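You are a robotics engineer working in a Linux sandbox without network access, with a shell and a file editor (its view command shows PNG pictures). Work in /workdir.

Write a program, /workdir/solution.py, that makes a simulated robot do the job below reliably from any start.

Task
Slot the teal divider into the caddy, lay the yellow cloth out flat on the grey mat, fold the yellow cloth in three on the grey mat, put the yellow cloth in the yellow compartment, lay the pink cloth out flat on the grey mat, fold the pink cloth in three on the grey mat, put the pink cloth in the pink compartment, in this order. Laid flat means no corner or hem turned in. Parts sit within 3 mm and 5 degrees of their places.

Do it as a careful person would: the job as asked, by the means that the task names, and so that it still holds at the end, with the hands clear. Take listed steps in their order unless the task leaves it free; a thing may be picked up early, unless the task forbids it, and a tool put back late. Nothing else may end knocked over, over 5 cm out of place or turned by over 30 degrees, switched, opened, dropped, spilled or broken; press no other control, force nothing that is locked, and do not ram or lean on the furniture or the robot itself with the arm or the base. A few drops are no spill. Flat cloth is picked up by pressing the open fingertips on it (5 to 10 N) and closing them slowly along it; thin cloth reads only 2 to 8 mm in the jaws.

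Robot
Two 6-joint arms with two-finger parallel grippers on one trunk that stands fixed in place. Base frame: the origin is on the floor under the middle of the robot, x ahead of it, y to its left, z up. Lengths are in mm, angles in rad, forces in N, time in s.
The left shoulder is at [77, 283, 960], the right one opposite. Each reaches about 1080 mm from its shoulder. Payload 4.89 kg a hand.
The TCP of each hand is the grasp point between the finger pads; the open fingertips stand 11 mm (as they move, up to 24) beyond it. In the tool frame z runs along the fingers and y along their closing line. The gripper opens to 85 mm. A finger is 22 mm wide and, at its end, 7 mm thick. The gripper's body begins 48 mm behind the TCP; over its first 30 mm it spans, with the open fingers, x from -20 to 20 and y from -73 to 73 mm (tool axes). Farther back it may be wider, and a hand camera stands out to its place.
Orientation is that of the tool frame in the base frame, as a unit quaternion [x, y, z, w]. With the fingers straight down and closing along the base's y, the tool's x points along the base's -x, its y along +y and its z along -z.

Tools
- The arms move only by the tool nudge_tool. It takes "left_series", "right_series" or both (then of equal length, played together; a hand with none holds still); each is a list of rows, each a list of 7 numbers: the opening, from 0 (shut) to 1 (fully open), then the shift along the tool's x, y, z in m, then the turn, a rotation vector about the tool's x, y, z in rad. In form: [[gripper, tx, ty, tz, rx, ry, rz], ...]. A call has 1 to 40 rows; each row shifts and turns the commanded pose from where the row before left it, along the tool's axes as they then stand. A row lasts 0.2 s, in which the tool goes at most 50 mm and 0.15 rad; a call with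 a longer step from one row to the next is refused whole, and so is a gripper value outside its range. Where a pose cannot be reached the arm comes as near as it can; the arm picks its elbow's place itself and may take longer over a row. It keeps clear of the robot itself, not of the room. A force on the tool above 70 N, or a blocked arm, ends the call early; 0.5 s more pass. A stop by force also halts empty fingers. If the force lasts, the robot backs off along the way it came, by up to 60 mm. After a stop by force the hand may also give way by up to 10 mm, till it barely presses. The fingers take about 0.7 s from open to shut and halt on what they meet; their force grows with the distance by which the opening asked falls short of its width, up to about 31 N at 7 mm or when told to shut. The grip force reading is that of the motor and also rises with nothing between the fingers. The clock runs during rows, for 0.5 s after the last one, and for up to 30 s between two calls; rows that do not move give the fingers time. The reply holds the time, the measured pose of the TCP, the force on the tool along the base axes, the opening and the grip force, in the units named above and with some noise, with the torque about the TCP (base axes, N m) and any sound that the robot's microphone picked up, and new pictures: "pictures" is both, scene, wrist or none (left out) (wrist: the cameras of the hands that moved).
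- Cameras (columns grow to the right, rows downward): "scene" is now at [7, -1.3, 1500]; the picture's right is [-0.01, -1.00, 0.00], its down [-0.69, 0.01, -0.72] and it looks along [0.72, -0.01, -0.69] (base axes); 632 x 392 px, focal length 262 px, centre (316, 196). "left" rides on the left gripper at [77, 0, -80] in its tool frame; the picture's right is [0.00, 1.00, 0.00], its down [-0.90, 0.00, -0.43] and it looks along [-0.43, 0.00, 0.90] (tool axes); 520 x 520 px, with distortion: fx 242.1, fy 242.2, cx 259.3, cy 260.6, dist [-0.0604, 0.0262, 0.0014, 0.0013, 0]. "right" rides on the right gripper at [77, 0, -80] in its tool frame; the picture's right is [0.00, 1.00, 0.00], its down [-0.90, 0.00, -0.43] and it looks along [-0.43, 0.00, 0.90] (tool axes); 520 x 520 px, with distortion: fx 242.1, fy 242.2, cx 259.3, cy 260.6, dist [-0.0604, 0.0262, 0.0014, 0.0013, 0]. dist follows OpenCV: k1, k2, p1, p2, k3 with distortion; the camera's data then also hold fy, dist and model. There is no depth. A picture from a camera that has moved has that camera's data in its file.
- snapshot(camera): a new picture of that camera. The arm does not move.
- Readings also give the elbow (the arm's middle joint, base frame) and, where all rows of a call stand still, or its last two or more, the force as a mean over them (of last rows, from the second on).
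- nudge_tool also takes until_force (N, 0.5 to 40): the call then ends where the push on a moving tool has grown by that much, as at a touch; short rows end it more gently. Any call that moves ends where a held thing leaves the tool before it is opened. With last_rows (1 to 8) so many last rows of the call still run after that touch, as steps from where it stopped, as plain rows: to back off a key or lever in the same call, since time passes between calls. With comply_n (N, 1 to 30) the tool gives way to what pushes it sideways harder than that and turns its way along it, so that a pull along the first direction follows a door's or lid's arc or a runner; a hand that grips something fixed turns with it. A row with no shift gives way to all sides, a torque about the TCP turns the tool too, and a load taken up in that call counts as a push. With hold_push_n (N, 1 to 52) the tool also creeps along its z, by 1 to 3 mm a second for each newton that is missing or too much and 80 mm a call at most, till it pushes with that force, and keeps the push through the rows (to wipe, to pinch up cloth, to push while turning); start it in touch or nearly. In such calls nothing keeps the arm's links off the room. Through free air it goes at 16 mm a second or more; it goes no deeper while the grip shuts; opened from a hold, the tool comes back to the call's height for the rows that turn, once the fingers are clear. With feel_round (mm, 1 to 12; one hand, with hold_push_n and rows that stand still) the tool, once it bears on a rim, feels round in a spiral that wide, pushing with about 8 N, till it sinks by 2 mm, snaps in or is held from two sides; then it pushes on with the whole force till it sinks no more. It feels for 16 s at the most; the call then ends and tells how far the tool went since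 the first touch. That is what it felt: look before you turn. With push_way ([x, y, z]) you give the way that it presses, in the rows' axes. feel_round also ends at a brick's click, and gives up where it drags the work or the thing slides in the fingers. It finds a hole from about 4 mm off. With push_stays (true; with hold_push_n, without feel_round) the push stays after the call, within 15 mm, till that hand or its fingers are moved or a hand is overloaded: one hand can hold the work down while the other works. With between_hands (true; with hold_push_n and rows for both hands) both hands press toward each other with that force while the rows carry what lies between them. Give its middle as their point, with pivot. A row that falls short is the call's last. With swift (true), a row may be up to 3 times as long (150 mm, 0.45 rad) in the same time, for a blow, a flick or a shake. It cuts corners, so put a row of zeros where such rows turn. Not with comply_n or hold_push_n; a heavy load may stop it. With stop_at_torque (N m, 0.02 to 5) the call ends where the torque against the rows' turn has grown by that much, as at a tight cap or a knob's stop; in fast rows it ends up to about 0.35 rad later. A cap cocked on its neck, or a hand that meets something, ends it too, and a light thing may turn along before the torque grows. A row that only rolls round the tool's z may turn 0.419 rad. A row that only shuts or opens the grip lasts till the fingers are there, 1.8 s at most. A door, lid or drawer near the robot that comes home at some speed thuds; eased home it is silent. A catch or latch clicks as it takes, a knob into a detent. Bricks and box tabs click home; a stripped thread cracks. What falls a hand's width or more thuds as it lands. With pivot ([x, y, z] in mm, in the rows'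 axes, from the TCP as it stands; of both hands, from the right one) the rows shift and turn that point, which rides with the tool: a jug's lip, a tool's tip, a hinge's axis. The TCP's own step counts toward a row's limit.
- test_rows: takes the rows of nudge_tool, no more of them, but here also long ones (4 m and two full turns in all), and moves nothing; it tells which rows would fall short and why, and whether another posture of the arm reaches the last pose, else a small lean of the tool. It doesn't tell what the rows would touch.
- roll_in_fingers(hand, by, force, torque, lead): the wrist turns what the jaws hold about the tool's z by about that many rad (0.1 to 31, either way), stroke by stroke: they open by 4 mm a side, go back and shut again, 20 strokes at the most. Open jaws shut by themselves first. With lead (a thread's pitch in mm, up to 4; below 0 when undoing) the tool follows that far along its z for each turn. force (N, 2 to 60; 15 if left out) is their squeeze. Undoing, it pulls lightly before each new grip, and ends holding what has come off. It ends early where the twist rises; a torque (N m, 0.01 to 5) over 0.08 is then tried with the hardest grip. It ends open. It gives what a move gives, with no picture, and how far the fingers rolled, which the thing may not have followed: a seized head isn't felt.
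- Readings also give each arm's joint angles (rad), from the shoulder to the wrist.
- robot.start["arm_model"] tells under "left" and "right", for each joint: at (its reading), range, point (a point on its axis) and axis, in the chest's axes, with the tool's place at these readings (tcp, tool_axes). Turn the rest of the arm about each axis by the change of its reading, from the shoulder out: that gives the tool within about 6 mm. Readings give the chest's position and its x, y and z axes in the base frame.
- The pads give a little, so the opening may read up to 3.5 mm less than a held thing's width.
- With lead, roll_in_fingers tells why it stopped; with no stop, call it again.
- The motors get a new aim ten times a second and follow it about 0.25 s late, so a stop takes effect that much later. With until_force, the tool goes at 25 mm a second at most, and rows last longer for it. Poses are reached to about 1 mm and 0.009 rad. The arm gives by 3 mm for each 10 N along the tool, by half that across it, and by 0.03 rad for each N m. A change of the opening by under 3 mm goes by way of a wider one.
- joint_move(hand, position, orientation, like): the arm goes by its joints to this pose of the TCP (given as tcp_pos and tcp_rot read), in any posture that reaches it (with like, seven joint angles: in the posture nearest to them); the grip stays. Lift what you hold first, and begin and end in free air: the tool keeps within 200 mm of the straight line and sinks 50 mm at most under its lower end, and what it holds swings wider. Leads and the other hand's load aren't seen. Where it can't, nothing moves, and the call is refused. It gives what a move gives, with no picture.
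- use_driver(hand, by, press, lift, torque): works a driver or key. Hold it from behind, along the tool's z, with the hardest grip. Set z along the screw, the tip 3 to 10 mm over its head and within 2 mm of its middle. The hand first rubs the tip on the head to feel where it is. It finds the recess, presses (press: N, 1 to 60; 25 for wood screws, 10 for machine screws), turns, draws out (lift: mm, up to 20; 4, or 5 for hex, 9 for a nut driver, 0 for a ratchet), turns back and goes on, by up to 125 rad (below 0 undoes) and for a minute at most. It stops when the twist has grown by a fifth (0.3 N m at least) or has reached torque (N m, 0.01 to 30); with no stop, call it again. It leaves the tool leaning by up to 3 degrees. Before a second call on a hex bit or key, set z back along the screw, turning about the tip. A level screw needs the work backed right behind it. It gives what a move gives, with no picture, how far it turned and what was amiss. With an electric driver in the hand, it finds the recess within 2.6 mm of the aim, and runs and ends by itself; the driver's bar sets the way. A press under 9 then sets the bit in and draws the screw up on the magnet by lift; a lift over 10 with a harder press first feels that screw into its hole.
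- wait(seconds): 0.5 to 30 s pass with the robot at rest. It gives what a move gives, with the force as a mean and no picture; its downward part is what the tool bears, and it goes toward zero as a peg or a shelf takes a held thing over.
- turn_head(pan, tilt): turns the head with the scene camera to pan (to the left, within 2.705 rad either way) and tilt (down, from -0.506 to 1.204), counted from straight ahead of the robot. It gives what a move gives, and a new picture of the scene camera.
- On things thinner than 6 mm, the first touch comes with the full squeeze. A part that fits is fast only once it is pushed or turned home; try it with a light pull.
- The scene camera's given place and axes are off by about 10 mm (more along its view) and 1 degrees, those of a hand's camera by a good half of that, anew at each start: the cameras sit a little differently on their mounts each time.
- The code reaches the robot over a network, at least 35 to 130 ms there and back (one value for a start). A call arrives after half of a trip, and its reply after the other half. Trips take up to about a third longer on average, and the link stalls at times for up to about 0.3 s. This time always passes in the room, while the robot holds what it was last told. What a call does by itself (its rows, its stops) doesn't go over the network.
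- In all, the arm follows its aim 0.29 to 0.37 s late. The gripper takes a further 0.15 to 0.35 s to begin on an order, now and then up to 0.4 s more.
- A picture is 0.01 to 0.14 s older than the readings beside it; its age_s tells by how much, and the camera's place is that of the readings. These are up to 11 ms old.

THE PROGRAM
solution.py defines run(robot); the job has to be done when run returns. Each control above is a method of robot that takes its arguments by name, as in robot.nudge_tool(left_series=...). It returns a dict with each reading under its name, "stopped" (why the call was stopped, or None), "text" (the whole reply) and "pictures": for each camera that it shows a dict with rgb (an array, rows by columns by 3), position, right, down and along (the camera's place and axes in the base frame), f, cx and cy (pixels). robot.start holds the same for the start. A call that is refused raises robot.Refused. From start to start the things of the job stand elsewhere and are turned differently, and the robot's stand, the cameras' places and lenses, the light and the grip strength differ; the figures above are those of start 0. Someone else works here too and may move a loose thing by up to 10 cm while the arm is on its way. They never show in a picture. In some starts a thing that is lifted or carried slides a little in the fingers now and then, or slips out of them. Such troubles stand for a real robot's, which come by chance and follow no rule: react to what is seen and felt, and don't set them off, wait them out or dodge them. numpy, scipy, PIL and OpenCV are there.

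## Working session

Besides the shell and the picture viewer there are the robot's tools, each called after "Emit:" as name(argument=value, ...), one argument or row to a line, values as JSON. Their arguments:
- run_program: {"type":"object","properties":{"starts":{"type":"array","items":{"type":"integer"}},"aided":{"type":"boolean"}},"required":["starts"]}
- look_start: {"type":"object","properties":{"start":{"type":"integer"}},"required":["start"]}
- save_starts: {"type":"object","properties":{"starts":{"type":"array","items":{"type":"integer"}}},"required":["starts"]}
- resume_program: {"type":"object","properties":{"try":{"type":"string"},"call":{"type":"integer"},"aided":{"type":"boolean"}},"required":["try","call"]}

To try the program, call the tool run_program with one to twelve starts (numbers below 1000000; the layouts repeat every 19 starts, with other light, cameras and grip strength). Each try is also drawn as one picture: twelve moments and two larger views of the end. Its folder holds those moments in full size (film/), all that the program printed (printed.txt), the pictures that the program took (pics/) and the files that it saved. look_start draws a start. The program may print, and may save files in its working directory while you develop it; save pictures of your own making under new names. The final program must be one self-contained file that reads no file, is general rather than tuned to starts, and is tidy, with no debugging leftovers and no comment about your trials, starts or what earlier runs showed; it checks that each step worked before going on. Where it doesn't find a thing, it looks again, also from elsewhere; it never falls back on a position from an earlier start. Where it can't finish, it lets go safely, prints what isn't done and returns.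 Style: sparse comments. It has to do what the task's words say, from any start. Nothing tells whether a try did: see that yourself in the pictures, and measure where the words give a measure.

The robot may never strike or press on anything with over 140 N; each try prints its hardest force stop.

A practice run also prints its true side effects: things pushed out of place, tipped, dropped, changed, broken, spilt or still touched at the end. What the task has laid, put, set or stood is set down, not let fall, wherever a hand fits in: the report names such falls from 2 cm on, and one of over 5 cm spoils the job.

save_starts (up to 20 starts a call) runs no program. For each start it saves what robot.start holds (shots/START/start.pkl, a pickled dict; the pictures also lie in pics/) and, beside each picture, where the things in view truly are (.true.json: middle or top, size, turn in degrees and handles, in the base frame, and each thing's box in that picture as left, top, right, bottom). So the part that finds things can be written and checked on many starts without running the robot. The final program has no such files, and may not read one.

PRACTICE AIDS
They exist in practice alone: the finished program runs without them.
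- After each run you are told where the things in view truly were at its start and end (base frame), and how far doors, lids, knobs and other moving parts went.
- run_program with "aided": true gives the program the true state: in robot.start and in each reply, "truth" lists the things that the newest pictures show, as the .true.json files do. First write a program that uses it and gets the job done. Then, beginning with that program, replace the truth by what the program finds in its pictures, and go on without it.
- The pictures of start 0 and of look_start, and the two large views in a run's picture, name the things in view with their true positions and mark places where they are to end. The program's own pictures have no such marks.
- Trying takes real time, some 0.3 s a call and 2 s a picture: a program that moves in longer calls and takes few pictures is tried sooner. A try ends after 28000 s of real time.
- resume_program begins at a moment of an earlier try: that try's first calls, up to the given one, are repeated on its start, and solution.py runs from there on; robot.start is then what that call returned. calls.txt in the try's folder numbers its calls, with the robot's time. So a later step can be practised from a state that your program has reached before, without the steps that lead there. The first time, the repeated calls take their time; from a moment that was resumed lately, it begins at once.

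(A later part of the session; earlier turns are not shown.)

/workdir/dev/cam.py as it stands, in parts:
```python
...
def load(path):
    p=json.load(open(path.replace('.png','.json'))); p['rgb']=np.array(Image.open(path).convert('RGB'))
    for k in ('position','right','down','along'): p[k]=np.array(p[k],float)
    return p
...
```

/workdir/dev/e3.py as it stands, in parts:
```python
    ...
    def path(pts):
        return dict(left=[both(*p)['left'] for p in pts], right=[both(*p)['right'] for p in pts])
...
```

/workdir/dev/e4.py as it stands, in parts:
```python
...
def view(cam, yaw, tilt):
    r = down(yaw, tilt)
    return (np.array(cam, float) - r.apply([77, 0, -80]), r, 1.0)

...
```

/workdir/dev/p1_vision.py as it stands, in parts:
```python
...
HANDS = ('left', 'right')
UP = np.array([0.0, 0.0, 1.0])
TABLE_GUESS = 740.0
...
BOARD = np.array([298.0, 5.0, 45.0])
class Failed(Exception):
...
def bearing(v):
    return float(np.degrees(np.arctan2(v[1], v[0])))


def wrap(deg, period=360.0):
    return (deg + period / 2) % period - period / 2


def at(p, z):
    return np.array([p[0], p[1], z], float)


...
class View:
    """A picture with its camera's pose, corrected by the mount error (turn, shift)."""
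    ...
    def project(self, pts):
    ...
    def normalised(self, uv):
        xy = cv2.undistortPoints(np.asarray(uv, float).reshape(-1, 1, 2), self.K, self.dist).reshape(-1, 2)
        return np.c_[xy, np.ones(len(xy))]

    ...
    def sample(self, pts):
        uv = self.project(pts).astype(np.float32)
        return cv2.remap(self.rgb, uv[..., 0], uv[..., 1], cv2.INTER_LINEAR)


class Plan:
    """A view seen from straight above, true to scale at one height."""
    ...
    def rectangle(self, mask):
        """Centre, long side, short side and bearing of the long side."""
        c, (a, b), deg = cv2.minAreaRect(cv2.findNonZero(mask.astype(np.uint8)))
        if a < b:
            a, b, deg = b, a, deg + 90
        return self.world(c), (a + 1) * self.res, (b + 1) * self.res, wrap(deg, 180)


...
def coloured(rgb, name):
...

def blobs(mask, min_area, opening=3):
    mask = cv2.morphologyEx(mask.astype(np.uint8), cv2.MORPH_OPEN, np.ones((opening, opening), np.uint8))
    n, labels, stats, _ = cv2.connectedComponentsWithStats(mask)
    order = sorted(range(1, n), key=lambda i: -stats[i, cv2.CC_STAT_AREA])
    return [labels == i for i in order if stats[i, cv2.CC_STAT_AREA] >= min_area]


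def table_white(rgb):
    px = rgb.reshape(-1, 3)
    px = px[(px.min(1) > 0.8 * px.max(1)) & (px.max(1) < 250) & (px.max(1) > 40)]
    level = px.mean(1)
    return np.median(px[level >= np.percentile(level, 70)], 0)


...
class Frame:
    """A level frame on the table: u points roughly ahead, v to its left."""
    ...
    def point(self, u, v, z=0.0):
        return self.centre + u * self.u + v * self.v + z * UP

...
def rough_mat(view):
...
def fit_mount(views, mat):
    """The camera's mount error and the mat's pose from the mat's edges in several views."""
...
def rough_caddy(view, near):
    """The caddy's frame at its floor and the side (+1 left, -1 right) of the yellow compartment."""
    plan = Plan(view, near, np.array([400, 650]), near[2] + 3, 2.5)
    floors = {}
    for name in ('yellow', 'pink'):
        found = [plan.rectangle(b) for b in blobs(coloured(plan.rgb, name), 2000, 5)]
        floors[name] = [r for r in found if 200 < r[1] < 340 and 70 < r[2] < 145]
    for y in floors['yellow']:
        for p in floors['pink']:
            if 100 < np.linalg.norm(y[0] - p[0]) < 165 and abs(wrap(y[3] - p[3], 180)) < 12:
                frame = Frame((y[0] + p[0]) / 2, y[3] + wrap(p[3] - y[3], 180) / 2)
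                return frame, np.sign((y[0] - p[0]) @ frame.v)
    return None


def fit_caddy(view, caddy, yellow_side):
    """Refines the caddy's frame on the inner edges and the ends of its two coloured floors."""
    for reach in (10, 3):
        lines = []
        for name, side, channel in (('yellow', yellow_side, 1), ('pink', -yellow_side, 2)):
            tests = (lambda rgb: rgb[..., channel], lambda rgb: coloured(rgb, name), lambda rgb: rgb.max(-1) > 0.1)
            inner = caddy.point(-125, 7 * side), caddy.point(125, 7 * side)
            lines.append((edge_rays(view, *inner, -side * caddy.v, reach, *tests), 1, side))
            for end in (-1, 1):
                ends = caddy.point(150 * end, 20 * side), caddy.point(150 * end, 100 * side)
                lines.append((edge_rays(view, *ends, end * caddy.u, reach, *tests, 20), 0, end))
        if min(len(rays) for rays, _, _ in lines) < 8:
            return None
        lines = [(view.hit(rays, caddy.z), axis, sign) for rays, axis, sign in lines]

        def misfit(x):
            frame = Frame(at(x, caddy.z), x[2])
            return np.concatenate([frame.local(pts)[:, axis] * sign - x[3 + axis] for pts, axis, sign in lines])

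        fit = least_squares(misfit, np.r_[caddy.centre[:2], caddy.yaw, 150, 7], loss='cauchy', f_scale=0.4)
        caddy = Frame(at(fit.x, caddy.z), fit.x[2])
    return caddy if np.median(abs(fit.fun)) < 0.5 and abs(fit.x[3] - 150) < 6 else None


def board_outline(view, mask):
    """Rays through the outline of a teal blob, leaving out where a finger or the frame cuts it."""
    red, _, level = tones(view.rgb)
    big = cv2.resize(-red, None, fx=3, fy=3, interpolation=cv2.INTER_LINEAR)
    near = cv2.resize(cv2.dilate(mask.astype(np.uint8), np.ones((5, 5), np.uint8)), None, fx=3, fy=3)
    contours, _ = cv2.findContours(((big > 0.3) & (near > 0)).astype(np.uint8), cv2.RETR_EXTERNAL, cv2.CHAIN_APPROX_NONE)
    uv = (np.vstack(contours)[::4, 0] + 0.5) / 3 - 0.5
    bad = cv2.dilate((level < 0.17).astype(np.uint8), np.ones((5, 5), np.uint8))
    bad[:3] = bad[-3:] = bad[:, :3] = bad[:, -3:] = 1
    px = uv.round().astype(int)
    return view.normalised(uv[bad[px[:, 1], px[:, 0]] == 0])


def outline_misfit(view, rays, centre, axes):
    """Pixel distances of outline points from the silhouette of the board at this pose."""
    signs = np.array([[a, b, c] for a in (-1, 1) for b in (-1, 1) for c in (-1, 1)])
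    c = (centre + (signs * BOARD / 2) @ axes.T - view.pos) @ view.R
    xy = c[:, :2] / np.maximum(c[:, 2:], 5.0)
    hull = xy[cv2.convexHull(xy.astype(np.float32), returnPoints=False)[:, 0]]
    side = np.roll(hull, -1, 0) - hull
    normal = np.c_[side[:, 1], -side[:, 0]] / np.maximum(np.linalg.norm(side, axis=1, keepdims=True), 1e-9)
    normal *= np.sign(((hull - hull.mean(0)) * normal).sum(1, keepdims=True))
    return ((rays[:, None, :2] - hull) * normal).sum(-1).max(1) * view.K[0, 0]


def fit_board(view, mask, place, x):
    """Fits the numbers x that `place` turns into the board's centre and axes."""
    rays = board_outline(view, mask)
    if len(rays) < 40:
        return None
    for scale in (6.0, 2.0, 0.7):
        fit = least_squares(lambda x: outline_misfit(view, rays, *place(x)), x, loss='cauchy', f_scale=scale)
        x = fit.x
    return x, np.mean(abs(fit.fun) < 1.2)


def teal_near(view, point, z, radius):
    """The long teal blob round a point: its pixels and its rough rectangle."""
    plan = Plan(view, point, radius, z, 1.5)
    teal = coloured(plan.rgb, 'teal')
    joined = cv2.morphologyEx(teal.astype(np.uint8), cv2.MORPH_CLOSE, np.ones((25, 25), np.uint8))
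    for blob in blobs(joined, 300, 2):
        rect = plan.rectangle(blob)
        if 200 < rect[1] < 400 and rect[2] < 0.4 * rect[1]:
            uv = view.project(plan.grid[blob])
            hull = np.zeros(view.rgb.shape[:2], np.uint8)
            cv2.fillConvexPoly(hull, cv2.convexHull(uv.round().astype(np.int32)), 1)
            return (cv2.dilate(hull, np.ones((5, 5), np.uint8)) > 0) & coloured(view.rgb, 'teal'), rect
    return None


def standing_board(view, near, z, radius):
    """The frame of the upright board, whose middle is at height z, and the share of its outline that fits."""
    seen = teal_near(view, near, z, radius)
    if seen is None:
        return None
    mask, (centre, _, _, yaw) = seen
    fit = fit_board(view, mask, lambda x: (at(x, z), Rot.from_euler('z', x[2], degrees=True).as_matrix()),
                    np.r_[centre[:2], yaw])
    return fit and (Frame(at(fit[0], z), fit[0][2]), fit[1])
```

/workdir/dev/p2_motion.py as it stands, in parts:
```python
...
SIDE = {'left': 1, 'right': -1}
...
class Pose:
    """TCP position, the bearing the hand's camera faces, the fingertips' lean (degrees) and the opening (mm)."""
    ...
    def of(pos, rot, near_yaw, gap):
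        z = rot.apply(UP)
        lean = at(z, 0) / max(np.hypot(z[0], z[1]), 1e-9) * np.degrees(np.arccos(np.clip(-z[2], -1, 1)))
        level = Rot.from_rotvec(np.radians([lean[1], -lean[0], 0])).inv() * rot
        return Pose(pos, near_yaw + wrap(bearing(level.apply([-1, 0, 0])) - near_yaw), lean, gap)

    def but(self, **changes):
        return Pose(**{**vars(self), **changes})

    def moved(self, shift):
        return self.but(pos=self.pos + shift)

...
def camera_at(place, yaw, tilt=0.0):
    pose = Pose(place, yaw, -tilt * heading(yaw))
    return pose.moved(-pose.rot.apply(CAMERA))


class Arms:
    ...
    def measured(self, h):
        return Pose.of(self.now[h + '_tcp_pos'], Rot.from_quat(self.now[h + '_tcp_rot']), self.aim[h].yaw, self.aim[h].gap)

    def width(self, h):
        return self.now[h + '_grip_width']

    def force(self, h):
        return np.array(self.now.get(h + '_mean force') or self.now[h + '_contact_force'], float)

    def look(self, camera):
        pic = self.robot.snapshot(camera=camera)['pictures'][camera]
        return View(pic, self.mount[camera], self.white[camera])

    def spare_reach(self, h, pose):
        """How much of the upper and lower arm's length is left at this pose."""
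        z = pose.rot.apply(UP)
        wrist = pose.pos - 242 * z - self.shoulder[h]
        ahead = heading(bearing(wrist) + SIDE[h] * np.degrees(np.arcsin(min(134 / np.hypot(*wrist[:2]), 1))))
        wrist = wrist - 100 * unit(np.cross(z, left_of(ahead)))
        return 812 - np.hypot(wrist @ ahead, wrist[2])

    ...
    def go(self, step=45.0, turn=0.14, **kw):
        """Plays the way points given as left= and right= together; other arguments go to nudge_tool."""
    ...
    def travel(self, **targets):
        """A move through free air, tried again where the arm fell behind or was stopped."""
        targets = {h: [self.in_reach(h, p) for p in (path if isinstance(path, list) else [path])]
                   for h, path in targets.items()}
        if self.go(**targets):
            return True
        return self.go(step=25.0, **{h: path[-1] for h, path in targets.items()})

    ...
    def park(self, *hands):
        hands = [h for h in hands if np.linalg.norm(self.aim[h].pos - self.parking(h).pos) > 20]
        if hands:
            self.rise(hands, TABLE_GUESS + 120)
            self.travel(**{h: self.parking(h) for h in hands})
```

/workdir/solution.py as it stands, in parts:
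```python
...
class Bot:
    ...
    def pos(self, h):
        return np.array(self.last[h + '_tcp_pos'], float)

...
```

```bash
cd /workdir; python3 - <<'EOF'
import sys,glob,json,pickle,time; sys.path.insert(0,'dev')
from cam import load
exec(open('dev/p1_vision.py').read()+open('dev/p2_motion.py').read())
np.set_printoptions(precision=2,suppress=True,linewidth=200)
for s in (1,0,12,7):
    R=f'runs/005_start{s}/pics/'
    T={t['name']:t for c in ('scene','left','right') for t in json.load(open(f'shots/{s}/pics/000_{c}.true.json'))['things']}
    P=[load(f) for f in sorted(glob.glob(R+f'*right.png'))[1:8]]
    m0=rough_mat(View(P[0])); print(m0.centre,m0.yaw)
    w=table_white(Plan(View(P[0]),m0.centre,220,742,3).rgb)
    mount,mat=fit_mount([View(p,white=w) for p in P[:4]],m0)
    for p in P[4:6]:
        v=View(p,mount,w); c=rough_caddy(v,mat.centre); f=c and fit_caddy(v,*c)
        print(s,'caddy',c and c[0].centre,f and (f.centre-T['cloth caddy']['centre'],round(f.yaw,3)),mat.centre-T['grey mat']['top'],round(mat.yaw,2))
    for p in (P[0],P[1],P[6]):
        t0=time.time(); b=standing_board(View(p,mount,w),mat.centre,mat.z+26.5,480)
        print('   board',b and (b[0].centre-T['caddy divider']['centre'],round(wrap(b[0].yaw-T['caddy divider']['yaw'],180),1),round(b[1],2)),round(time.time()-t0,2))
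EOF
```

```text
[655.5 -72.  740. ] 0.0
1 caddy None None [ 0.1   0.55 -0.33] -0.28
1 caddy [ 665.1  -398.82  744.67] (array([  0.73,   0.69, -15.33]), -0.209) [ 0.1   0.55 -0.33] -0.28
   board None 0.21
   board (array([ 0.13, -2.46,  0.17]), -0.8, np.float64(0.52)) 0.28
   board (array([0.46, 1.02, 0.17]), -0.7, np.float64(0.51)) 0.29
[763.5 -28.5 740. ] 0.0
0 caddy [ 765.42 -351.53  743.99] None [ 0.42 -1.53 -1.01] 0.28
0 caddy [ 765.42 -350.91  743.99] (array([  0.64,  -0.46, -16.01]), 0.325) [ 0.42 -1.53 -1.01] 0.28
   board None 0.21
   board (array([-3.91, -2.5 , -0.51]), 1.0, np.float64(0.53)) 0.29
   board None 0.16
[709.5  72.  740. ] 0.0
12 caddy [ 714.75 -250.56  744.45] (array([ -0.07,  -0.38, -15.55]), 0.124) [-0.88 -0.56 -0.55] 0.16
12 caddy [ 714.12 -250.56  744.45] (array([ -0.71,  -0.33, -15.55]), 0.166) [-0.88 -0.56 -0.55] 0.16
   board None 0.17
   board (array([-0.44, -1.65, -0.05]), 1.2, np.float64(0.41)) 0.34
   board None 0.12
[709.5 -22.5 740. ] 0.0
7 caddy [ 714.02 -349.96  744.05] (array([ -0.44,  -0.13, -15.95]), -0.081) [-0.98  0.04 -0.95] -0.05
7 caddy [ 714.02 -349.96  744.05] (array([ -0.33,  -0.04, -15.95]), -0.013) [-0.98  0.04 -0.95] -0.05
   board None 0.16
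   board (array([12.98, 84.09, -0.45]), 0.3, np.float64(0.48)) 0.23
   board (array([-14.83, -55.84,  -0.45]), 0.3, np.float64(0.49)) 0.24
```

```bash
cd /workdir; cat > dev/t_board.py <<'EOF'
import sys,glob,json,pickle,time; sys.path.insert(0,'dev')
from cam import load
from PIL import Image
exec(open('dev/p1_vision.py').read()+open('dev/p2_motion.py').read())
np.set_printoptions(precision=2,suppress=True,linewidth=200)
outs=[]
for s in (1,7):
    R=f'runs/005_start{s}/pics/'
    T={t['name']:t for c in ('scene','left','right') for t in json.load(open(f'shots/{s}/pics/000_{c}.true.json'))['things']}
    P=[load(f) for f in sorted(glob.glob(R+f'*right.png'))[1:8]]
    m0=rough_mat(View(P[0]))
    w=table_white(Plan(View(P[0]),m0.centre,220,742,3).rgb)
    mount,mat=fit_mount([View(p,white=w) for p in P[:4]],m0)
    for p in (P[1],P[6]):
        v=View(p,mount,w)
        im=cv2.resize(p['rgb'],None,fx=2,fy=2,interpolation=cv2.INTER_CUBIC)
        seen=teal_near(v,mat.centre,768,480)
        r=board_outline(v,seen[0]); uv=v.project(v.pos+100*r@v.R.T)
        for u in (uv*2+.5).round().astype(int): im[u[1],u[0]]=(255,0,0)
        c=uv.mean(0).astype(int)*2
        outs.append(im[c[1]-150:c[1]+150,120:920] if p is P[1] else im[120:920,c[0]-150:c[0]+150].transpose(1,0,2))
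Image.fromarray(np.vstack([np.hstack(outs[:2]),np.hstack(outs[2:])])).save('v/a.png')
EOF
python3 dev/t_board.py
```

```text
(no output)
```

View /workdir/v/a.png

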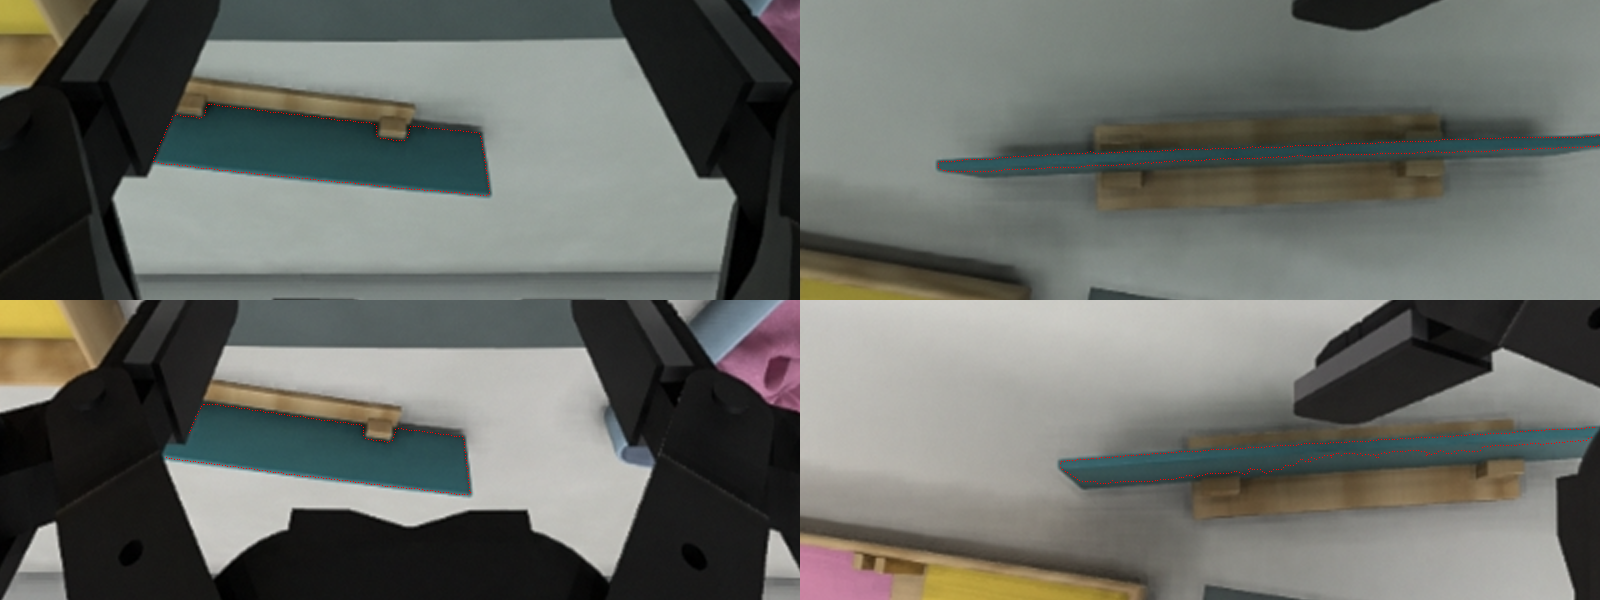

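```bash
cd /workdir; python3 - <<'EOF'
s=open('dev/p1_vision.py').read()
i=s.index('def board_outline'); j=s.index('def teal_near')
s=s[:i]+'''def board_outline(view, mask):
    teal = view.rgb[..., 1:].mean(-1) - view.rgb[..., 0]
    box = np.ones((7, 7), np.uint8)
    excess = np.where(cv2.dilate(mask.astype(np.uint8), box[:5, :5]), teal - 0.55 * cv2.dilate(teal * mask, box), -0.05)
    big = cv2.resize(excess.astype(np.float32), None, fx=4, fy=4, interpolation=cv2.INTER_LINEAR)
    contours, _ = cv2.findContours((big > 0).astype(np.uint8), cv2.RETR_EXTERNAL, cv2.CHAIN_APPROX_NONE)
    return view.normalised((np.vstack(contours)[::4, 0] + 0.5) / 4 - 0.5)[:, :2] * view.K[0, 0]


def board_corners(view, centre, axes):
    signs = np.array([[a, b, c] for a in (-1, 1) for b in (-1, 1) for c in (-1, 1)])
    c = (centre + (signs * BOARD / 2) @ axes.T - view.pos) @ view.R
    return c[:, :2] / np.maximum(c[:, 2:], 5.0) * view.K[0, 0]


def outside_hull(points, corners):
    hull = corners[cv2.convexHull(corners.astype(np.float32), returnPoints=False)[:, 0]]
    side = np.roll(hull, -1, 0) - hull
    normal = np.c_[side[:, 1], -side[:, 0]] / np.maximum(np.linalg.norm(side, axis=1, keepdims=True), 1e-9)
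    normal *= np.sign(((hull - hull.mean(0)) * normal).sum(1, keepdims=True))
    return ((points[:, None] - hull) * normal).sum(-1).max(1)


def fit_board(view, mask, place, x):
    """Fits the numbers x that `place` turns into the board's centre and axes.

    Returns them and whether the silhouette fits, both ends included. Parts of the outline may be hidden.
    """
    outline = board_outline(view, mask)

    def misfit(x, slack):
        d = outside_hull(outline, board_corners(view, *place(x)))
        return np.where(d > 0, d, slack * np.tanh(d / slack))

    for slack in (8.0, 2.5, 0.8):
        x = least_squares(misfit, x, loss='soft_l1', args=(slack,)).x
    corners = board_corners(view, *place(x))
    d = outside_hull(outline, corners)
    apart = np.linalg.norm(corners[:, None] - outline, axis=2).min(1).reshape(2, 4)
    return x, bool(np.sort(apart, 1)[:, 1].max() < 4 and np.mean(abs(d) < 1.5) > 0.45 and np.mean(d > 2) < 0.03)


'''+s[j:]
s=s.replace("and the share of its outline that fits.","and whether all of it was seen.").replace("    return fit and (Frame(at(fit[0], z), fit[0][2]), fit[1])","    return Frame(at(x, z), x[2]), whole").replace("    fit = fit_board(view, mask, lambda x: (at(x, z), Rot.from_euler('z', x[2], degrees=True).as_matrix()),\n                    np.r_","    x, whole = fit_board(view, mask, lambda x: (at(x, z), Rot.from_euler('z', x[2], degrees=True).as_matrix()),\n                         np.r_")
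open('dev/p1_vision.py','w').write(s)
EOF
python3 - <<'EOF'
import sys,glob,json,pickle,time; sys.path.insert(0,'dev')
from cam import load
exec(open('dev/p1_vision.py').read()+open('dev/p2_motion.py').read())
np.set_printoptions(precision=2,suppress=True,linewidth=200)
for s in (1,0,12,7):
    R=f'runs/005_start{s}/pics/'
    T={t['name']:t for c in ('scene','left','right') for t in json.load(open(f'shots/{s}/pics/000_{c}.true.json'))['things']}
    P=[load(f) for f in sorted(glob.glob(R+f'*right.png'))[1:8]]
    m0=rough_mat(View(P[0]))
    w=table_white(Plan(View(P[0]),m0.centre,220,742,3).rgb)
    mount,mat=fit_mount([View(p,white=w) for p in P[:4]],m0)
    if s==0:
        v=View(P[4],mount,w); c,side=rough_caddy(v,mat.centre); print(c.centre,c.yaw,side)
    for p in P:
        t0=time.time(); b=standing_board(View(p,mount,w),mat.centre,mat.z+26.5,480)
        if b: print(s,'   board',b and (b[0].centre-T['caddy divider']['centre'],round(wrap(b[0].yaw-T['caddy divider']['yaw'],180),1),b[1]),round(time.time()-t0,2))
EOF
```

```text
1    board (array([14.83, 60.68,  0.17]), -0.8, False) 0.3
1    board (array([0.18, 1.07, 0.17]), -0.7, True) 0.26
[ 765.42 -351.53  743.99] 0.0 1.0
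0    board (array([-3.02, -2.27, -0.51]), 0.9, False) 0.29
0    board (array([-12.69,  24.32,  -0.51]), 0.8, False) 0.27
12    board (array([-1.24, -1.32, -0.05]), -0.1, True) 0.24
12    board (array([-1.2 , -3.87, -0.05]), -0.2, False) 0.26
12    board (array([-0.73,  4.14, -0.05]), -0.7, False) 0.23
7    board (array([11.85, 71.53, -0.45]), 0.2, False) 0.22
7    board (array([ 2.48, 83.27, -0.45]), -8.6, False) 0.3
7    board (array([18.47, 93.43, -0.45]), -1.1, False) 0.27
7    board (array([ -2.48, -21.92,  -0.45]), -2.0, False) 0.35
```

```bash
cd /workdir; python3 - <<'EOF'
s=open('dev/p1_vision.py').read()
s=s.replace("""        found = [plan.rectangle(b) for b in blobs(coloured(plan.rgb, name), 2000, 5)]""","""        found = [plan.rectangle(b) for b in blobs(closed(coloured(plan.rgb, name), 13), 2000, 5)]""")
s=s.replace("""    teal = coloured(plan.rgb, 'teal')
    joined = cv2.morphologyEx(teal.astype(np.uint8), cv2.MORPH_CLOSE, np.ones((25, 25), np.uint8))
    for blob in blobs(joined, 300, 2):""","""    for blob in blobs(closed(coloured(plan.rgb, 'teal'), 25), 300, 2):""")
s=s.replace("""def blobs(mask""","""def closed(mask, size):
    return cv2.morphologyEx(mask.astype(np.uint8), cv2.MORPH_CLOSE, np.ones((size, size), np.uint8)) > 0


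def blobs(mask""")
s=s.replace("""    return caddy if np.median(abs(fit.fun)) < 0.5 and abs(fit.x[3] - 150) < 6 else None""","""    log('  fit_caddy', fit.x, np.median(abs(fit.fun)), [len(l[0]) for l in lines])
    return caddy if np.median(abs(fit.fun)) < 0.5 and abs(fit.x[3] - 150) < 6 else None""")
open('dev/p1_vision.py','w').write(s)
EOF
cat > dev/p3_divider.py <<'EOF'


# ---------------------------------------------------------------- the table

class Table:
    """What is known of the work place; measuring the mat also calibrates the hand cameras."""

    def __init__(self, arms):
        self.arms = arms
        self.mats = {}
        self.caddy = self.yellow_side = None
        arms.park(*HANDS)
        rough = self.find_mat()
        for h in HANDS:
            rough = self.mats[h] = self.calibrate(h, rough)
            if h == 'left':
                arms.park(h)
        self.mat = self.mats['right']

    def head_views(self):
        for pan, tilt in ((0.0, 0.8), (-0.45, 0.75), (0.45, 0.75), (0.0, 0.55)):
            self.arms.robot.turn_head(pan=pan, tilt=tilt)
            yield self.arms.look('scene')

    def hand_views(self, h, places):
        for x, y in places:
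            self.arms.travel(**{h: camera_at((x, y, TABLE_GUESS + 400), 0)})
            yield self.arms.look(h)

    def find_mat(self):
        for views in (self.head_views(), self.hand_views('left', ((600, 100), (600, -100)))):
            for view in views:
                mat = rough_mat(view)
                if mat is not None:
                    return mat
        raise Failed('the grey mat was not found')

    def calibrate(self, h, mat):
        arms, s = self.arms, SIDE[h]
        for attempt in range(3):
            arms.white[h], arms.mount[h] = np.ones(3), np.zeros(6)
            arms.travel(**{h: camera_at(mat.point(-50, 0, 300 + 30 * attempt), 0)})
            views = [arms.look(h)]
            mat = rough_mat(views[0]) or mat
            arms.white[h] = table_white(Plan(views[0], mat.centre, 220, mat.z, 3.0).rgb)
            views[0].rgb /= arms.white[h].astype(np.float32)
            for u, v, z, yaw, tilt in ((0, 40 * s, 280, -80 * s, 0), (-150, 0, 200, 0, -12), (0, -20 * s, 240, 80 * s, 22)):
                arms.travel(**{h: camera_at(mat.point(u, v, z + 30 * attempt), yaw, tilt)})
                views.append(arms.look(h))
            fit = fit_mount(views, mat)
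            if fit is not None:
                arms.mount[h] = fit[0]
                log('calib', h, np.degrees(fit[0][:3]), fit[0][3:], fit[1].centre, fit[1].yaw)
                return fit[1]
        raise Failed(f'the {h} camera could not be calibrated on the mat')

    def left_view(self):
        """A picture of the left camera, placed as the right arm measures the table."""
        view, a, b = self.arms.look('left'), self.mats['left'], self.mats['right']
        turn = Rot.from_euler('z', b.yaw - a.yaw, degrees=True).as_matrix()
        view.R, view.pos = turn @ view.R, b.centre + turn @ (view.pos - a.centre)
        return view

    def search(self, finder, places):
        """The first result of `finder` in pictures of the head, then of the right hand."""
        self.arms.park(*HANDS)
        for view in self.head_views():
            view.rgb /= table_white(Plan(view, self.mat.centre, 260, self.mat.z, 3.0).rgb).astype(np.float32)
            found = finder(view)
            if found is not None:
                return found
        for view in self.hand_views('right', [self.mat.point(u, v)[:2] for u, v in places]):
            found = finder(view)
            if found is not None:
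                return found
        return None

    def find_caddy(self):
        found = self.search(lambda view: rough_caddy(view, self.mat.centre), ((-60, -300), (-60, 0), (80, -200)))
        if found is None:
            raise Failed('the caddy was not found')
        self.caddy, self.yellow_side = found

    def measure_caddy(self):
        """Averages two looks from either side of the slot."""
        fits = []
        for attempt in range(7):
            if attempt == 4 and not fits:
                self.find_caddy()
            self.arms.travel(right=camera_at(self.caddy.point(-25, 45 if attempt % 2 else -45, 270), self.caddy.yaw, 15)
                             .but(gap=self.arms.aim['right'].gap))
            view = self.arms.look('right')
            self.caddy, self.yellow_side = rough_caddy(view, self.mat.centre) or (self.caddy, self.yellow_side)
            fit = fit_caddy(view, self.caddy, self.yellow_side)
            if fit is None:
                continue
            self.caddy = fit
            fits.append(fit)
            if len(fits) > 1 and np.linalg.norm(fit.centre - fits[-2].centre) < 3:
                self.caddy = Frame((fit.centre + fits[-2].centre) / 2, (fit.yaw + fits[-2].yaw) / 2)
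                return
        raise Failed('the caddy could not be measured')


# ---------------------------------------------------------------- the divider

class Divider:
    REST_HEIGHT = 26.5  # of the standing board's middle over the mat
    RIM = 35.0

    def __init__(self, table):
        self.table, self.arms = table, table.arms
        self.z = table.mat.z + self.REST_HEIGHT

    def grasp_pose(self, board):
        """Square to the board and near its middle, leaning only as far as the reach asks."""
        options = []
        outward = self.arms.outward('right', board.centre)
        along = board.u * np.sign(board.u @ outward)
        across = board.v * np.sign(board.v @ outward)
        for shift in (0, 15, 30):
            for pitch in (0, 10, 20, 30):
                for roll in range(0, 46):
                    yaw = wrap(bearing(-along)) if pitch else wrap(board.yaw + 90, 180) - 90
                    rot = (Rot.from_rotvec(np.radians(roll) * np.cross(-UP, across))
                           * Pose((0, 0, 0), yaw, pitch * along).rot)
                    top = board.centre - shift * along + UP * BOARD[2] / 2
                    pose = Pose.of(top + 2 * rot.apply(UP), rot, yaw, 50)
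                    if self.arms.spare_reach('right', pose) > 3:
                        options.append((3 * roll + 0.3 * pitch + 0.3 * shift, roll, pose))
                        break
        if not options:
            raise Failed('the divider is out of reach')
        return min(options, key=lambda o: o[0])[1:]

    def find(self):
        def finder(view):
            return standing_board(view, self.table.mat.centre, self.z, 520)

        found = self.table.search(finder, ((100, 0), (100, -250), (100, 150), (-100, 0)))
        if found is None:
            raise Failed('the divider was not found')
        return found[0]

    def pick(self):
        arms = self.arms
        board = self.find()
        for attempt in range(8):
            roll, grasp = self.grasp_pose(board)
            back = -grasp.rot.apply(UP)
            arms.travel(right=grasp.moved(back * (135 + 25 * (attempt % 3))).but(gap=85))
            seen = standing_board(arms.look('right'), board.centre, self.z, 300)
            log('board', seen and (seen[0].centre, seen[0].yaw, seen[1]), roll, grasp.yaw, grasp.lean)
            if seen is None:
                board = self.find()
                continue
            shift = np.linalg.norm(seen[0].centre - board.centre)
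            board = seen[0]
            if not seen[1] or shift > 45:
                continue
            roll, grasp = self.grasp_pose(board)
            back = -grasp.rot.apply(UP)
            arms.go(right=grasp.moved(45 * back))
            seen = self.held_or_standing(arms.look('right'), board)
            if not seen or not arms.go(right=grasp, step=8, until_force=6):
                arms.go(right=arms.aim['right'].moved(100 * back))
                continue
            arms.go(right=[grasp.but(gap=g).moved(0.01 * k * back) for k, g in enumerate((35, 22, 14, 8, 0, 0))])
            log('closed', arms.width('right'), arms.force('right'), arms.now['right_ft_torque'])
            arms.look('right')
            arms.go(right=[grasp.but(gap=0).moved(20 * back)], step=8)
            arms.go(right=[grasp.but(gap=0).moved(70 * back)], step=25)
            log('lifted', arms.width('right'), arms.force('right'), arms.now['right_ft_torque'])
            upright = Rot.from_euler('z', board.yaw, degrees=True)
            tipped = Rot.align_vectors([grasp.rot.apply([0, 1, 0]), board.u],
                                       [board.v * np.sign(board.v @ grasp.rot.apply([0, 1, 0])), board.u])[0] * upright
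            centre = board.centre + (UP - tipped.apply(UP)) * BOARD[2] / 2
            self.hold = grasp.rot.inv().apply(centre - grasp.pos) * [1, 0, 1], grasp.rot.inv() * tipped
            return
        raise Failed('the divider could not be picked up')

    def held_or_standing(self, view, board):
        top = np.array([board.point(u, 0, BOARD[2] / 2) for u in np.linspace(-50, 50, 21)])
        near = np.stack([top + v * board.v for v in np.linspace(-5, 5, 11)])
        return coloured(view.sample(near), 'teal').any(0).mean() > 0.7

    def tool_for(self, centre, yaw):
        """The hand's pose that puts the held board upright at this place."""
        offset, turn = self.hold
        flip = 0 if turn.apply([1, 0, 0])[0] < 0 else 180
        rot = Rot.from_euler('z', yaw + flip, degrees=True) * turn.inv()
        return Pose.of(centre - rot.apply(offset), rot, yaw, 0)

    def measure_hold(self):
        """Shows the board to the left camera, which tells how it sits in the fingers."""
        arms, mat = self.arms, self.table.mat
        place = mat.point(0, -60, 150)
        arms.travel(right=self.tool_for(place, 0), left=camera_at(place + [0, 265, 150], -90, -30))
        view, tool = self.table.left_view(), arms.measured('right')
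        offset, turn = self.hold

        def pose(x):
            rot = tool.rot * Rot.from_euler('y', x[2], degrees=True) * turn
            return tool.pos + tool.rot.apply(offset + [x[0], 0, x[1]]), rot.as_matrix()

        hint = view.project(pose(np.zeros(3))[0])
        found = [b for b in blobs(coloured(view.rgb, 'teal'), 1500)
                 if np.linalg.norm(np.argwhere(b).mean(0)[::-1] - hint) < 70]
        if not found:
            return False
        x, whole = fit_board(view, found[0], pose, np.zeros(3))
        log('hold', offset, x, whole)
        self.hold = offset + [x[0], 0, x[1]], Rot.from_euler('y', x[2], degrees=True) * turn
        return True

    def insert(self):
        arms, caddy = self.arms, self.table.caddy
        seat = self.tool_for(caddy.point(0, 0, BOARD[2] / 2), caddy.yaw)
        arms.go(right=seat.moved(UP * (self.RIM + 35)))
        arms.go(right=seat.moved(UP * (self.RIM + 6)))
        real = arms.measured('right')
        log('over', real.pos - arms.aim['right'].pos, real.yaw - seat.yaw, real.lean - seat.lean)
        arms.look('right')
        arms.go(right=seat.moved(-4 * UP), step=5, until_force=4)
        real = arms.measured('right')
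        log('down', real.pos - seat.pos, real.yaw - seat.yaw, real.lean - seat.lean, arms.force('right'), arms.now['right_ft_torque'])
        if real.pos[2] - seat.pos[2] < 3:
            arms.go(right=[arms.aim['right'].but(gap=30), arms.aim['right'].but(gap=30).moved(80 * UP)])
EOF
cat > dev/dbg.py <<'EOF'

np.set_printoptions(precision=2, suppress=True, linewidth=220)
_LOG = []
_ARMS = []


def log(*a):
    t = _ARMS[0].now.get('time_s', 0) if _ARMS else 0
    with open('log.txt', 'a') as f:
        print('%6.1f' % t, *[round(float(x), 2) if isinstance(x, (float, np.floating)) else x for x in a], file=f)
EOF
cat > dev/e6.py <<'EOF'

def run(robot):
    arms = Arms(robot); _ARMS.append(arms)
    table = Table(arms)
    table.find_caddy()
    d = Divider(table)
    d.pick()
    d.measure_hold()
    arms.park('left')
    table.measure_caddy()
    d.insert()
    arms.travel(right=camera_at(table.caddy.point(-25, 0, 270), table.caddy.yaw, 15))
    arms.look('right')
EOF
cat dev/p1_vision.py dev/p2_motion.py dev/p3_divider.py dev/dbg.py dev/e6.py > solution.py
```

```text
(no output)
```

Emit:
run_program(
  starts=[0,1,2,12],
)

```text
start 0: the program crashed; ended at 81 s after 54 calls; force stops 0; side effects: none; picture: runs/007_start0/film.png
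truly, at the start (base frame, mm): caddy divider middle [1021.0, -112.0, 768.0], turned -69.0 degrees; yellow cloth middle [703.0, 300.0, 756.0]; grey mat top [760.0, -25.0, 742.0], turned -90.0 degrees; yellow compartment top [765.0, -285.0, 745.0], turned -90.0 degrees; pink cloth middle [877.0, 318.0, 757.0]; pink compartment top [765.0, -415.0, 745.0], turned -90.0 degrees; tin middle [715.0, 470.0, 749.0], turned -78.0 degrees; wash tub middle [792.0, 311.0, 757.0], turned -85.0 degrees; ring cutter middle [815.0, 470.0, 750.0], turned -90.0 degrees; pink box right front ear middle [689.0, 568.0, 741.0], turned to -0.0 degrees (shut 90.0, open 0.0); pink box right side middle [791.0, 568.0, 741.0], turned to 0.0 degrees (shut 90.0, open 0.0); cloth caddy middle [765.0, -350.0, 760.0], turned -90.0 degrees; pink box right back ear middle [893.0, 568.0, 741.0], turned to 0.0 degrees (shut 90.0, open 0.0)
truly, at the end (base frame, mm): caddy divider middle [748.0, -318.0, 786.0], turned 0.0 degrees; yellow cloth middle [703.0, 300.0, 756.0]; grey mat top [760.0, -25.0, 742.0], turned -90.0 degrees; yellow compartment top [765.0, -285.0, 745.0], turned -90.0 degrees; pink cloth middle [877.0, 318.0, 757.0]; pink compartment top [765.0, -415.0, 745.0], turned -90.0 degrees; cloth caddy middle [765.0, -350.0, 760.0], turned -90.0 degrees; tin middle [715.0, 470.0, 749.0], turned -78.0 degrees; pink box right front ear middle [689.0, 568.0, 741.0], turned to -0.0 degrees (shut 90.0, open 0.0); folded teal t-shirt middle [696.0, -756.0, 770.0], turned -89.0 degrees; divider rest middle [1033.0, -107.0, 749.0], turned -69.0 degrees; folded teal t-shirt middle [693.0, -765.0, 750.0], turned -91.0 degrees; pink box inner wall middle [633.0, 680.0, 741.0], turned to -0.0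 degrees (shut 90.0, open 0.0); pink box wall top middle [661.0, 680.0, 741.0], turned to -0.0 degrees (shut 90.0, open 0.0); purple t-shirt middle [918.0, -778.0, 760.0]; pink box front wall middle [690.0, 680.0, 741.0], turned to -0.0 degrees (shut 90.0, open 0.0)
truly, parts that move: pink box right front ear turns from 90 (shut) to 0 (open) degrees: -0 at the start, -0 to -0 on the way, -0 at the end; pink box right side turns from 90 (shut) to 0 (open) degrees: 0 at the start, 0 to 0 on the way, 0 at the end; pink box right back ear turns from 90 (shut) to 0 (open) degrees: 0 at the start, 0 to 0 on the way, 0 at the end; pink box inner wall turns from 90 (shut) to 0 (open) degrees: -0 at the start, -0 to -0 on the way, -0 at the end; pink box wall top turns from 90 (shut) to 0 (open) degrees: -0 at the start, -0 to -0 on the way, -0 at the end; pink box front wall turns from 90 (shut) to 0 (open) degrees: -0 at the start, -0 to -0 on the way, -0 at the end
Traceback (most recent call last):
  File "solution.py", line 730, in run
    table.measure_caddy()
    ~~~~~~~~~~~~~~~~~~~^^
  File "solution.py", line 584, in measure_caddy
    raise Failed('the caddy could not be measured')
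<run_path>.Failed: the caddy could not be measured

start 1: the program ran to its end; ended at 79 s after 58 calls; force stops 0; side effects: none; picture: runs/007_start1/film.png
truly, at the start (base frame, mm): caddy divider middle [904.0, -158.0, 768.0], turned -101.0 degrees; yellow cloth middle [596.0, 238.0, 756.0]; grey mat top [660.0, -75.0, 742.0], turned -90.0 degrees; yellow compartment top [665.0, -335.0, 745.0], turned -90.0 degrees; pink cloth middle [769.0, 218.0, 757.0]; pink compartment top [665.0, -465.0, 745.0], turned -90.0 degrees; cloth caddy middle [665.0, -400.0, 760.0], turned -90.0 degrees; wash tub middle [685.0, 230.0, 757.0], turned -97.0 degrees; tin middle [615.0, 420.0, 749.0], turned -78.0 degrees; ring cutter middle [715.0, 420.0, 750.0], turned -90.0 degrees; pink box right front ear middle [589.0, 518.0, 741.0], turned to -0.0 degrees (shut 90.0, open 0.0); pink box right side middle [691.0, 518.0, 741.0], turned to 0.0 degrees (shut 90.0, open 0.0); pink box right back ear middle [793.0, 518.0, 741.0], turned to 0.0 degrees (shut 90.0, open 0.0)
truly, at the end (base frame, mm): caddy divider middle [643.0, -370.0, 786.0], turned 0.0 degrees; yellow cloth middle [596.0, 238.0, 756.0]; grey mat top [660.0, -75.0, 742.0], turned -90.0 degrees; yellow compartment top [665.0, -335.0, 745.0], turned -90.0 degrees; pink cloth middle [769.0, 218.0, 757.0]; pink compartment top [665.0, -465.0, 745.0], turned -90.0 degrees; cloth caddy middle [665.0, -400.0, 760.0], turned -90.0 degrees; tin middle [615.0, 420.0, 749.0], turned -78.0 degrees; pink box right front ear middle [589.0, 518.0, 741.0], turned to -0.0 degrees (shut 90.0, open 0.0); divider rest middle [904.0, -158.0, 749.0], turned -101.0 degrees; pink box inner wall middle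 [533.0, 630.0, 741.0], turned to -0.0 degrees (shut 90.0, open 0.0); pink box wall top middle [561.0, 630.0, 741.0], turned to -0.0 degrees (shut 90.0, open 0.0); pink box front wall middle [590.0, 630.0, 741.0], turned to -0.0 degrees (shut 90.0, open 0.0); ring cutter middle [715.0, 420.0, 750.0], turned -90.0 degrees; pink box right side middle [691.0, 518.0, 741.0], turned to 0.0 degrees (shut 90.0, open 0.0); pink box middle [691.0, 630.0, 741.0], turned -90.0 degrees
truly, parts that move: pink box right front ear turns from 90 (shut) to 0 (open) degrees: -0 at the start, -0 to -0 on the way, -0 at the end; pink box right side turns from 90 (shut) to 0 (open) degrees: 0 at the start, 0 to 0 on the way, 0 at the end; pink box right back ear turns from 90 (shut) to 0 (open) degrees: 0 at the start, 0 to 0 on the way, 0 at the end; pink box inner wall turns from 90 (shut) to 0 (open) degrees: -0 at the start, -0 to -0 on the way, -0 at the end; pink box wall top turns from 90 (shut) to 0 (open) degrees: -0 at the start, -0 to -0 on the way, -0 at the end; pink box front wall turns from 90 (shut) to 0 (open) degrees: -0 at the start, -0 to -0 on the way, -0 at the end

start 2: the program ran to its end; ended at 87 s after 59 calls; force stops 0; side effects: none; picture: runs/007_start2/film.png
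truly, at the start (base frame, mm): caddy divider middle [1006.0, -160.0, 768.0], turned -91.0 degrees; yellow cloth middle [709.0, 200.0, 756.0]; grey mat top [760.0, -125.0, 742.0], turned -90.0 degrees; yellow compartment top [765.0, -385.0, 745.0], turned -90.0 degrees; pink cloth middle [882.0, 183.0, 757.0]; pink compartment top [765.0, -515.0, 745.0], turned -90.0 degrees; cloth caddy middle [765.0, -450.0, 760.0], turned -90.0 degrees; wash tub middle [798.0, 194.0, 757.0], turned -96.0 degrees; tin middle [715.0, 370.0, 749.0], turned -78.0 degrees
truly, at the end (base frame, mm): caddy divider middle [742.0, -390.0, 766.0], turned 0.0 degrees; yellow cloth middle [709.0, 200.0, 756.0]; grey mat top [760.0, -125.0, 742.0], turned -90.0 degrees; yellow compartment top [765.0, -385.0, 745.0], turned -90.0 degrees; pink cloth middle [882.0, 183.0, 757.0]; pink compartment top [765.0, -515.0, 745.0], turned -90.0 degrees; cloth caddy middle [765.0, -450.0, 760.0], turned -90.0 degrees; pink box inner wall middle [633.0, 580.0, 741.0], turned to -0.0 degrees (shut 90.0, open 0.0); pink box right front ear middle [689.0, 468.0, 741.0], turned to -0.0 degrees (shut 90.0, open 0.0); pink box wall top middle [661.0, 580.0, 741.0], turned to -0.0 degrees (shut 90.0, open 0.0); tin middle [715.0, 370.0, 749.0], turned -78.0 degrees; pink box front wall middle [690.0, 580.0, 741.0], turned to -0.0 degrees (shut 90.0, open 0.0); divider rest middle [1013.0, -161.0, 749.0], turned -92.0 degrees; folded teal t-shirt middle [696.0, -855.0, 770.0], turned -89.0 degrees; pink box right side middle [791.0, 468.0, 741.0], turned to 0.0 degrees (shut 90.0, open 0.0)
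truly, parts that move: pink box inner wall turns from 90 (shut) to 0 (open) degrees: -0 at the start, -0 to -0 on the way, -0 at the end; pink box right front ear turns from 90 (shut) to 0 (open) degrees: -0 at the start, -0 to -0 on the way, -0 at the end; pink box wall top turns from 90 (shut) to 0 (open) degrees: -0 at the start, -0 to -0 on the way, -0 at the end; pink box front wall turns from 90 (shut) to 0 (open) degrees: -0 at the start, -0 to -0 on the way, -0 at the end; pink box right side turns from 90 (shut) to 0 (open) degrees: 0 at the start, 0 to 0 on the way, 0 at the end

start 12: the program crashed; ended at 80 s after 54 calls; force stops 0; side effects: none; picture: runs/007_start12/film.png
truly, at the start (base frame, mm): caddy divider middle [958.0, 84.0, 768.0], turned -84.0 degrees; yellow cloth middle [685.0, 377.0, 756.0]; grey mat top [710.0, 75.0, 742.0], turned -90.0 degrees; yellow compartment top [715.0, -185.0, 745.0], turned -90.0 degrees; pink cloth middle [859.0, 370.0, 757.0]; pink compartment top [715.0, -315.0, 745.0], turned -90.0 degrees; cloth caddy middle [715.0, -250.0, 760.0], turned -90.0 degrees; wash tub middle [774.0, 375.0, 757.0], turned -93.0 degrees; tin middle [665.0, 570.0, 749.0], turned -78.0 degrees; ring cutter middle [765.0, 570.0, 750.0], turned -90.0 degrees; pink box right front ear middle [639.0, 668.0, 741.0], turned to -0.0 degrees (shut 90.0, open 0.0)
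truly, at the end (base frame, mm): caddy divider middle [658.0, -244.0, 790.0], turned 0.0 degrees; yellow cloth middle [685.0, 377.0, 756.0]; grey mat top [710.0, 75.0, 742.0], turned -90.0 degrees; yellow compartment top [715.0, -185.0, 745.0], turned -90.0 degrees; pink cloth middle [859.0, 370.0, 757.0]; pink compartment top [715.0, -315.0, 745.0], turned -90.0 degrees; cloth caddy middle [715.0, -250.0, 760.0], turned -90.0 degrees; tin middle [665.0, 570.0, 749.0], turned -78.0 degrees; folded teal t-shirt middle [646.0, -656.0, 770.0], turned -89.0 degrees; folded teal t-shirt middle [643.0, -665.0, 750.0], turned -91.0 degrees; pink box right front ear middle [639.0, 668.0, 741.0], turned to -0.0 degrees (shut 90.0, open 0.0); wash tub middle [774.0, 375.0, 757.0], turned -93.0 degrees; purple t-shirt middle [868.0, -678.0, 760.0]; ring cutter middle [765.0, 570.0, 750.0], turned -90.0 degrees
truly, parts that move: pink box right front ear turns from 90 (shut) to 0 (open) degrees: -0 at the start, -0 to -0 on the way, -0 at the end
Traceback (most recent call last):
  File "solution.py", line 730, in run
    table.measure_caddy()
    ~~~~~~~~~~~~~~~~~~~^^
  File "solution.py", line 584, in measure_caddy
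    raise Failed('the caddy could not be measured')
<run_path>.Failed: the caddy could not be measured
```

```bash
cd /workdir; for d in runs/007*; do echo $d; cat $d/log.txt; done
```

```text
runs/007_start0
  17.1 calib left [0.02 0.21 0.02] [-9.23 -4.72  6.82] [760.5  -25.28 741.33] 0.02
  34.7 calib right [-0.02 -0.3   0.75] [ 3.25 -2.81  1.04] [760.39 -26.57 740.15] -0.18
  46.1 board (array([1021.79, -114.8 ,  766.65]), -68.7923868053937, True) 31 -69.05 [28.95 11.08  0.  ]
  54.9 closed 4.8 [-0.33 -0.07  1.64] [-0.02, 0.01, -0.03]
  57.3 lifted 4.8 [ 0.4 -0.5 -1.4] [0.02, 0.04, -0.02]
  60.4 hold [-0.   0.  20.5] [ 4.04  1.36 -0.2 ] False
  79.8   fit_caddy [ 765.5  -351.5    -0.22  149.09    8.92] 0.11 [60, 17, 18, 60, 20, 13]
runs/007_start1
  15.2 calib left [ 0.01 -0.43  0.12] [-1.16 -1.81 -4.06] [659.07 -75.78 740.88] -0.08
  32.4 calib right [-0.09  0.12 -0.13] [-3.55  3.87 14.53] [659.89 -74.45 740.4 ] 0.02
  41.9 board (array([ 905.15, -158.94,  766.9 ]), 78.64620974383347, True) 0 -102.54 [0. 0. 0.]
  49.4 closed 4.8 [-0.07 -0.06 -0.03] [-0.01, 0.02, 0.04]
  51.9 lifted 4.8 [0.2 0.1 0.5] [0.01, 0.0, -0.01]
  55.3 hold [ 0.   0.  20.5] [ 1.52 -3.29  0.03] True
  70.8   fit_caddy [ 665.58 -399.27    0.02  148.64    8.82] 0.12 [60, 13, 10, 50, 20, 19]
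  72.2   fit_caddy [ 665.55 -399.48   -0.02  149.03    8.88] 0.09 [60, 17, 19, 58, 20, 12]
  75.1 over [-0.57  0.47 -1.31] 0.11 [-0.03 -0.    0.  ]
  77.6 down [0.83 0.17 3.29] 0.11 [0.08 0.23 0.  ] [ 0.5 -0.3  0.3] [0.05, 0.0, 0.02]
runs/007_start12
  17.7 calib left [ 0.08  0.1  -0.13] [ 4.07  2.02 11.6 ] [710.23  74.93 741.02] -0.05
  34.0 calib right [-0.16  0.17  0.07] [ 0.64  0.16 -3.68] [709.09  74.54 740.56] -0.05
  44.9 board (array([956.68,  84.91, 767.06]), -84.31961017939761, True) 21 -79.97 [16.64 31.98  0.  ]
  53.4 closed 4.6 [-0.22  0.16  1.56] [-0.09, 0.04, -0.03]
  56.8 lifted 4.6 [-0.4  0.  -0.3] [-0.02, -0.01, 0.03]
  60.0 hold [20.5  0.  29.4] [1.9  2.44 0.09] False
runs/007_start2
  16.3 calib left [-0.24  0.09  0.6 ] [-0.71 -6.05 -0.79] [ 760.73 -124.83  739.87] -0.36
  34.5 calib right [-0.41  0.    0.48] [3.32 4.76 4.74] [ 760.47 -126.    739.73] -0.16
  45.5 board (array([1005.87, -161.54,  766.23]), 88.3616827165711, True) 8 -88.14 [ 7.52 20.12  0.  ]
  54.5 closed 4.7 [-0.02  0.14  0.84] [-0.02, 0.05, 0.01]
  57.0 lifted 4.7 [-1.3  0.3 -0.8] [-0.01, 0.02, -0.02]
  60.4 hold [-7.7  -0.   19.14] [ 1.2  -0.46 -0.22] False
  76.5   fit_caddy [ 766.2  -450.91   -0.15  148.9     8.81] 0.13 [60, 15, 17, 56, 20, 20]
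  77.8   fit_caddy [ 765.81 -450.56   -0.11  149.19    8.81] 0.1 [60, 17, 18, 58, 20, 16]
  80.8 over [0.53 0.03 0.09] 0.13 [0.07 0.18 0.  ]
  83.4 down [-0.07  0.13 -3.61] 0.13 [0.07 0.18 0.  ] [-1.1  0.7 -0.3] [-0.03, 0.04, 0.0]
```

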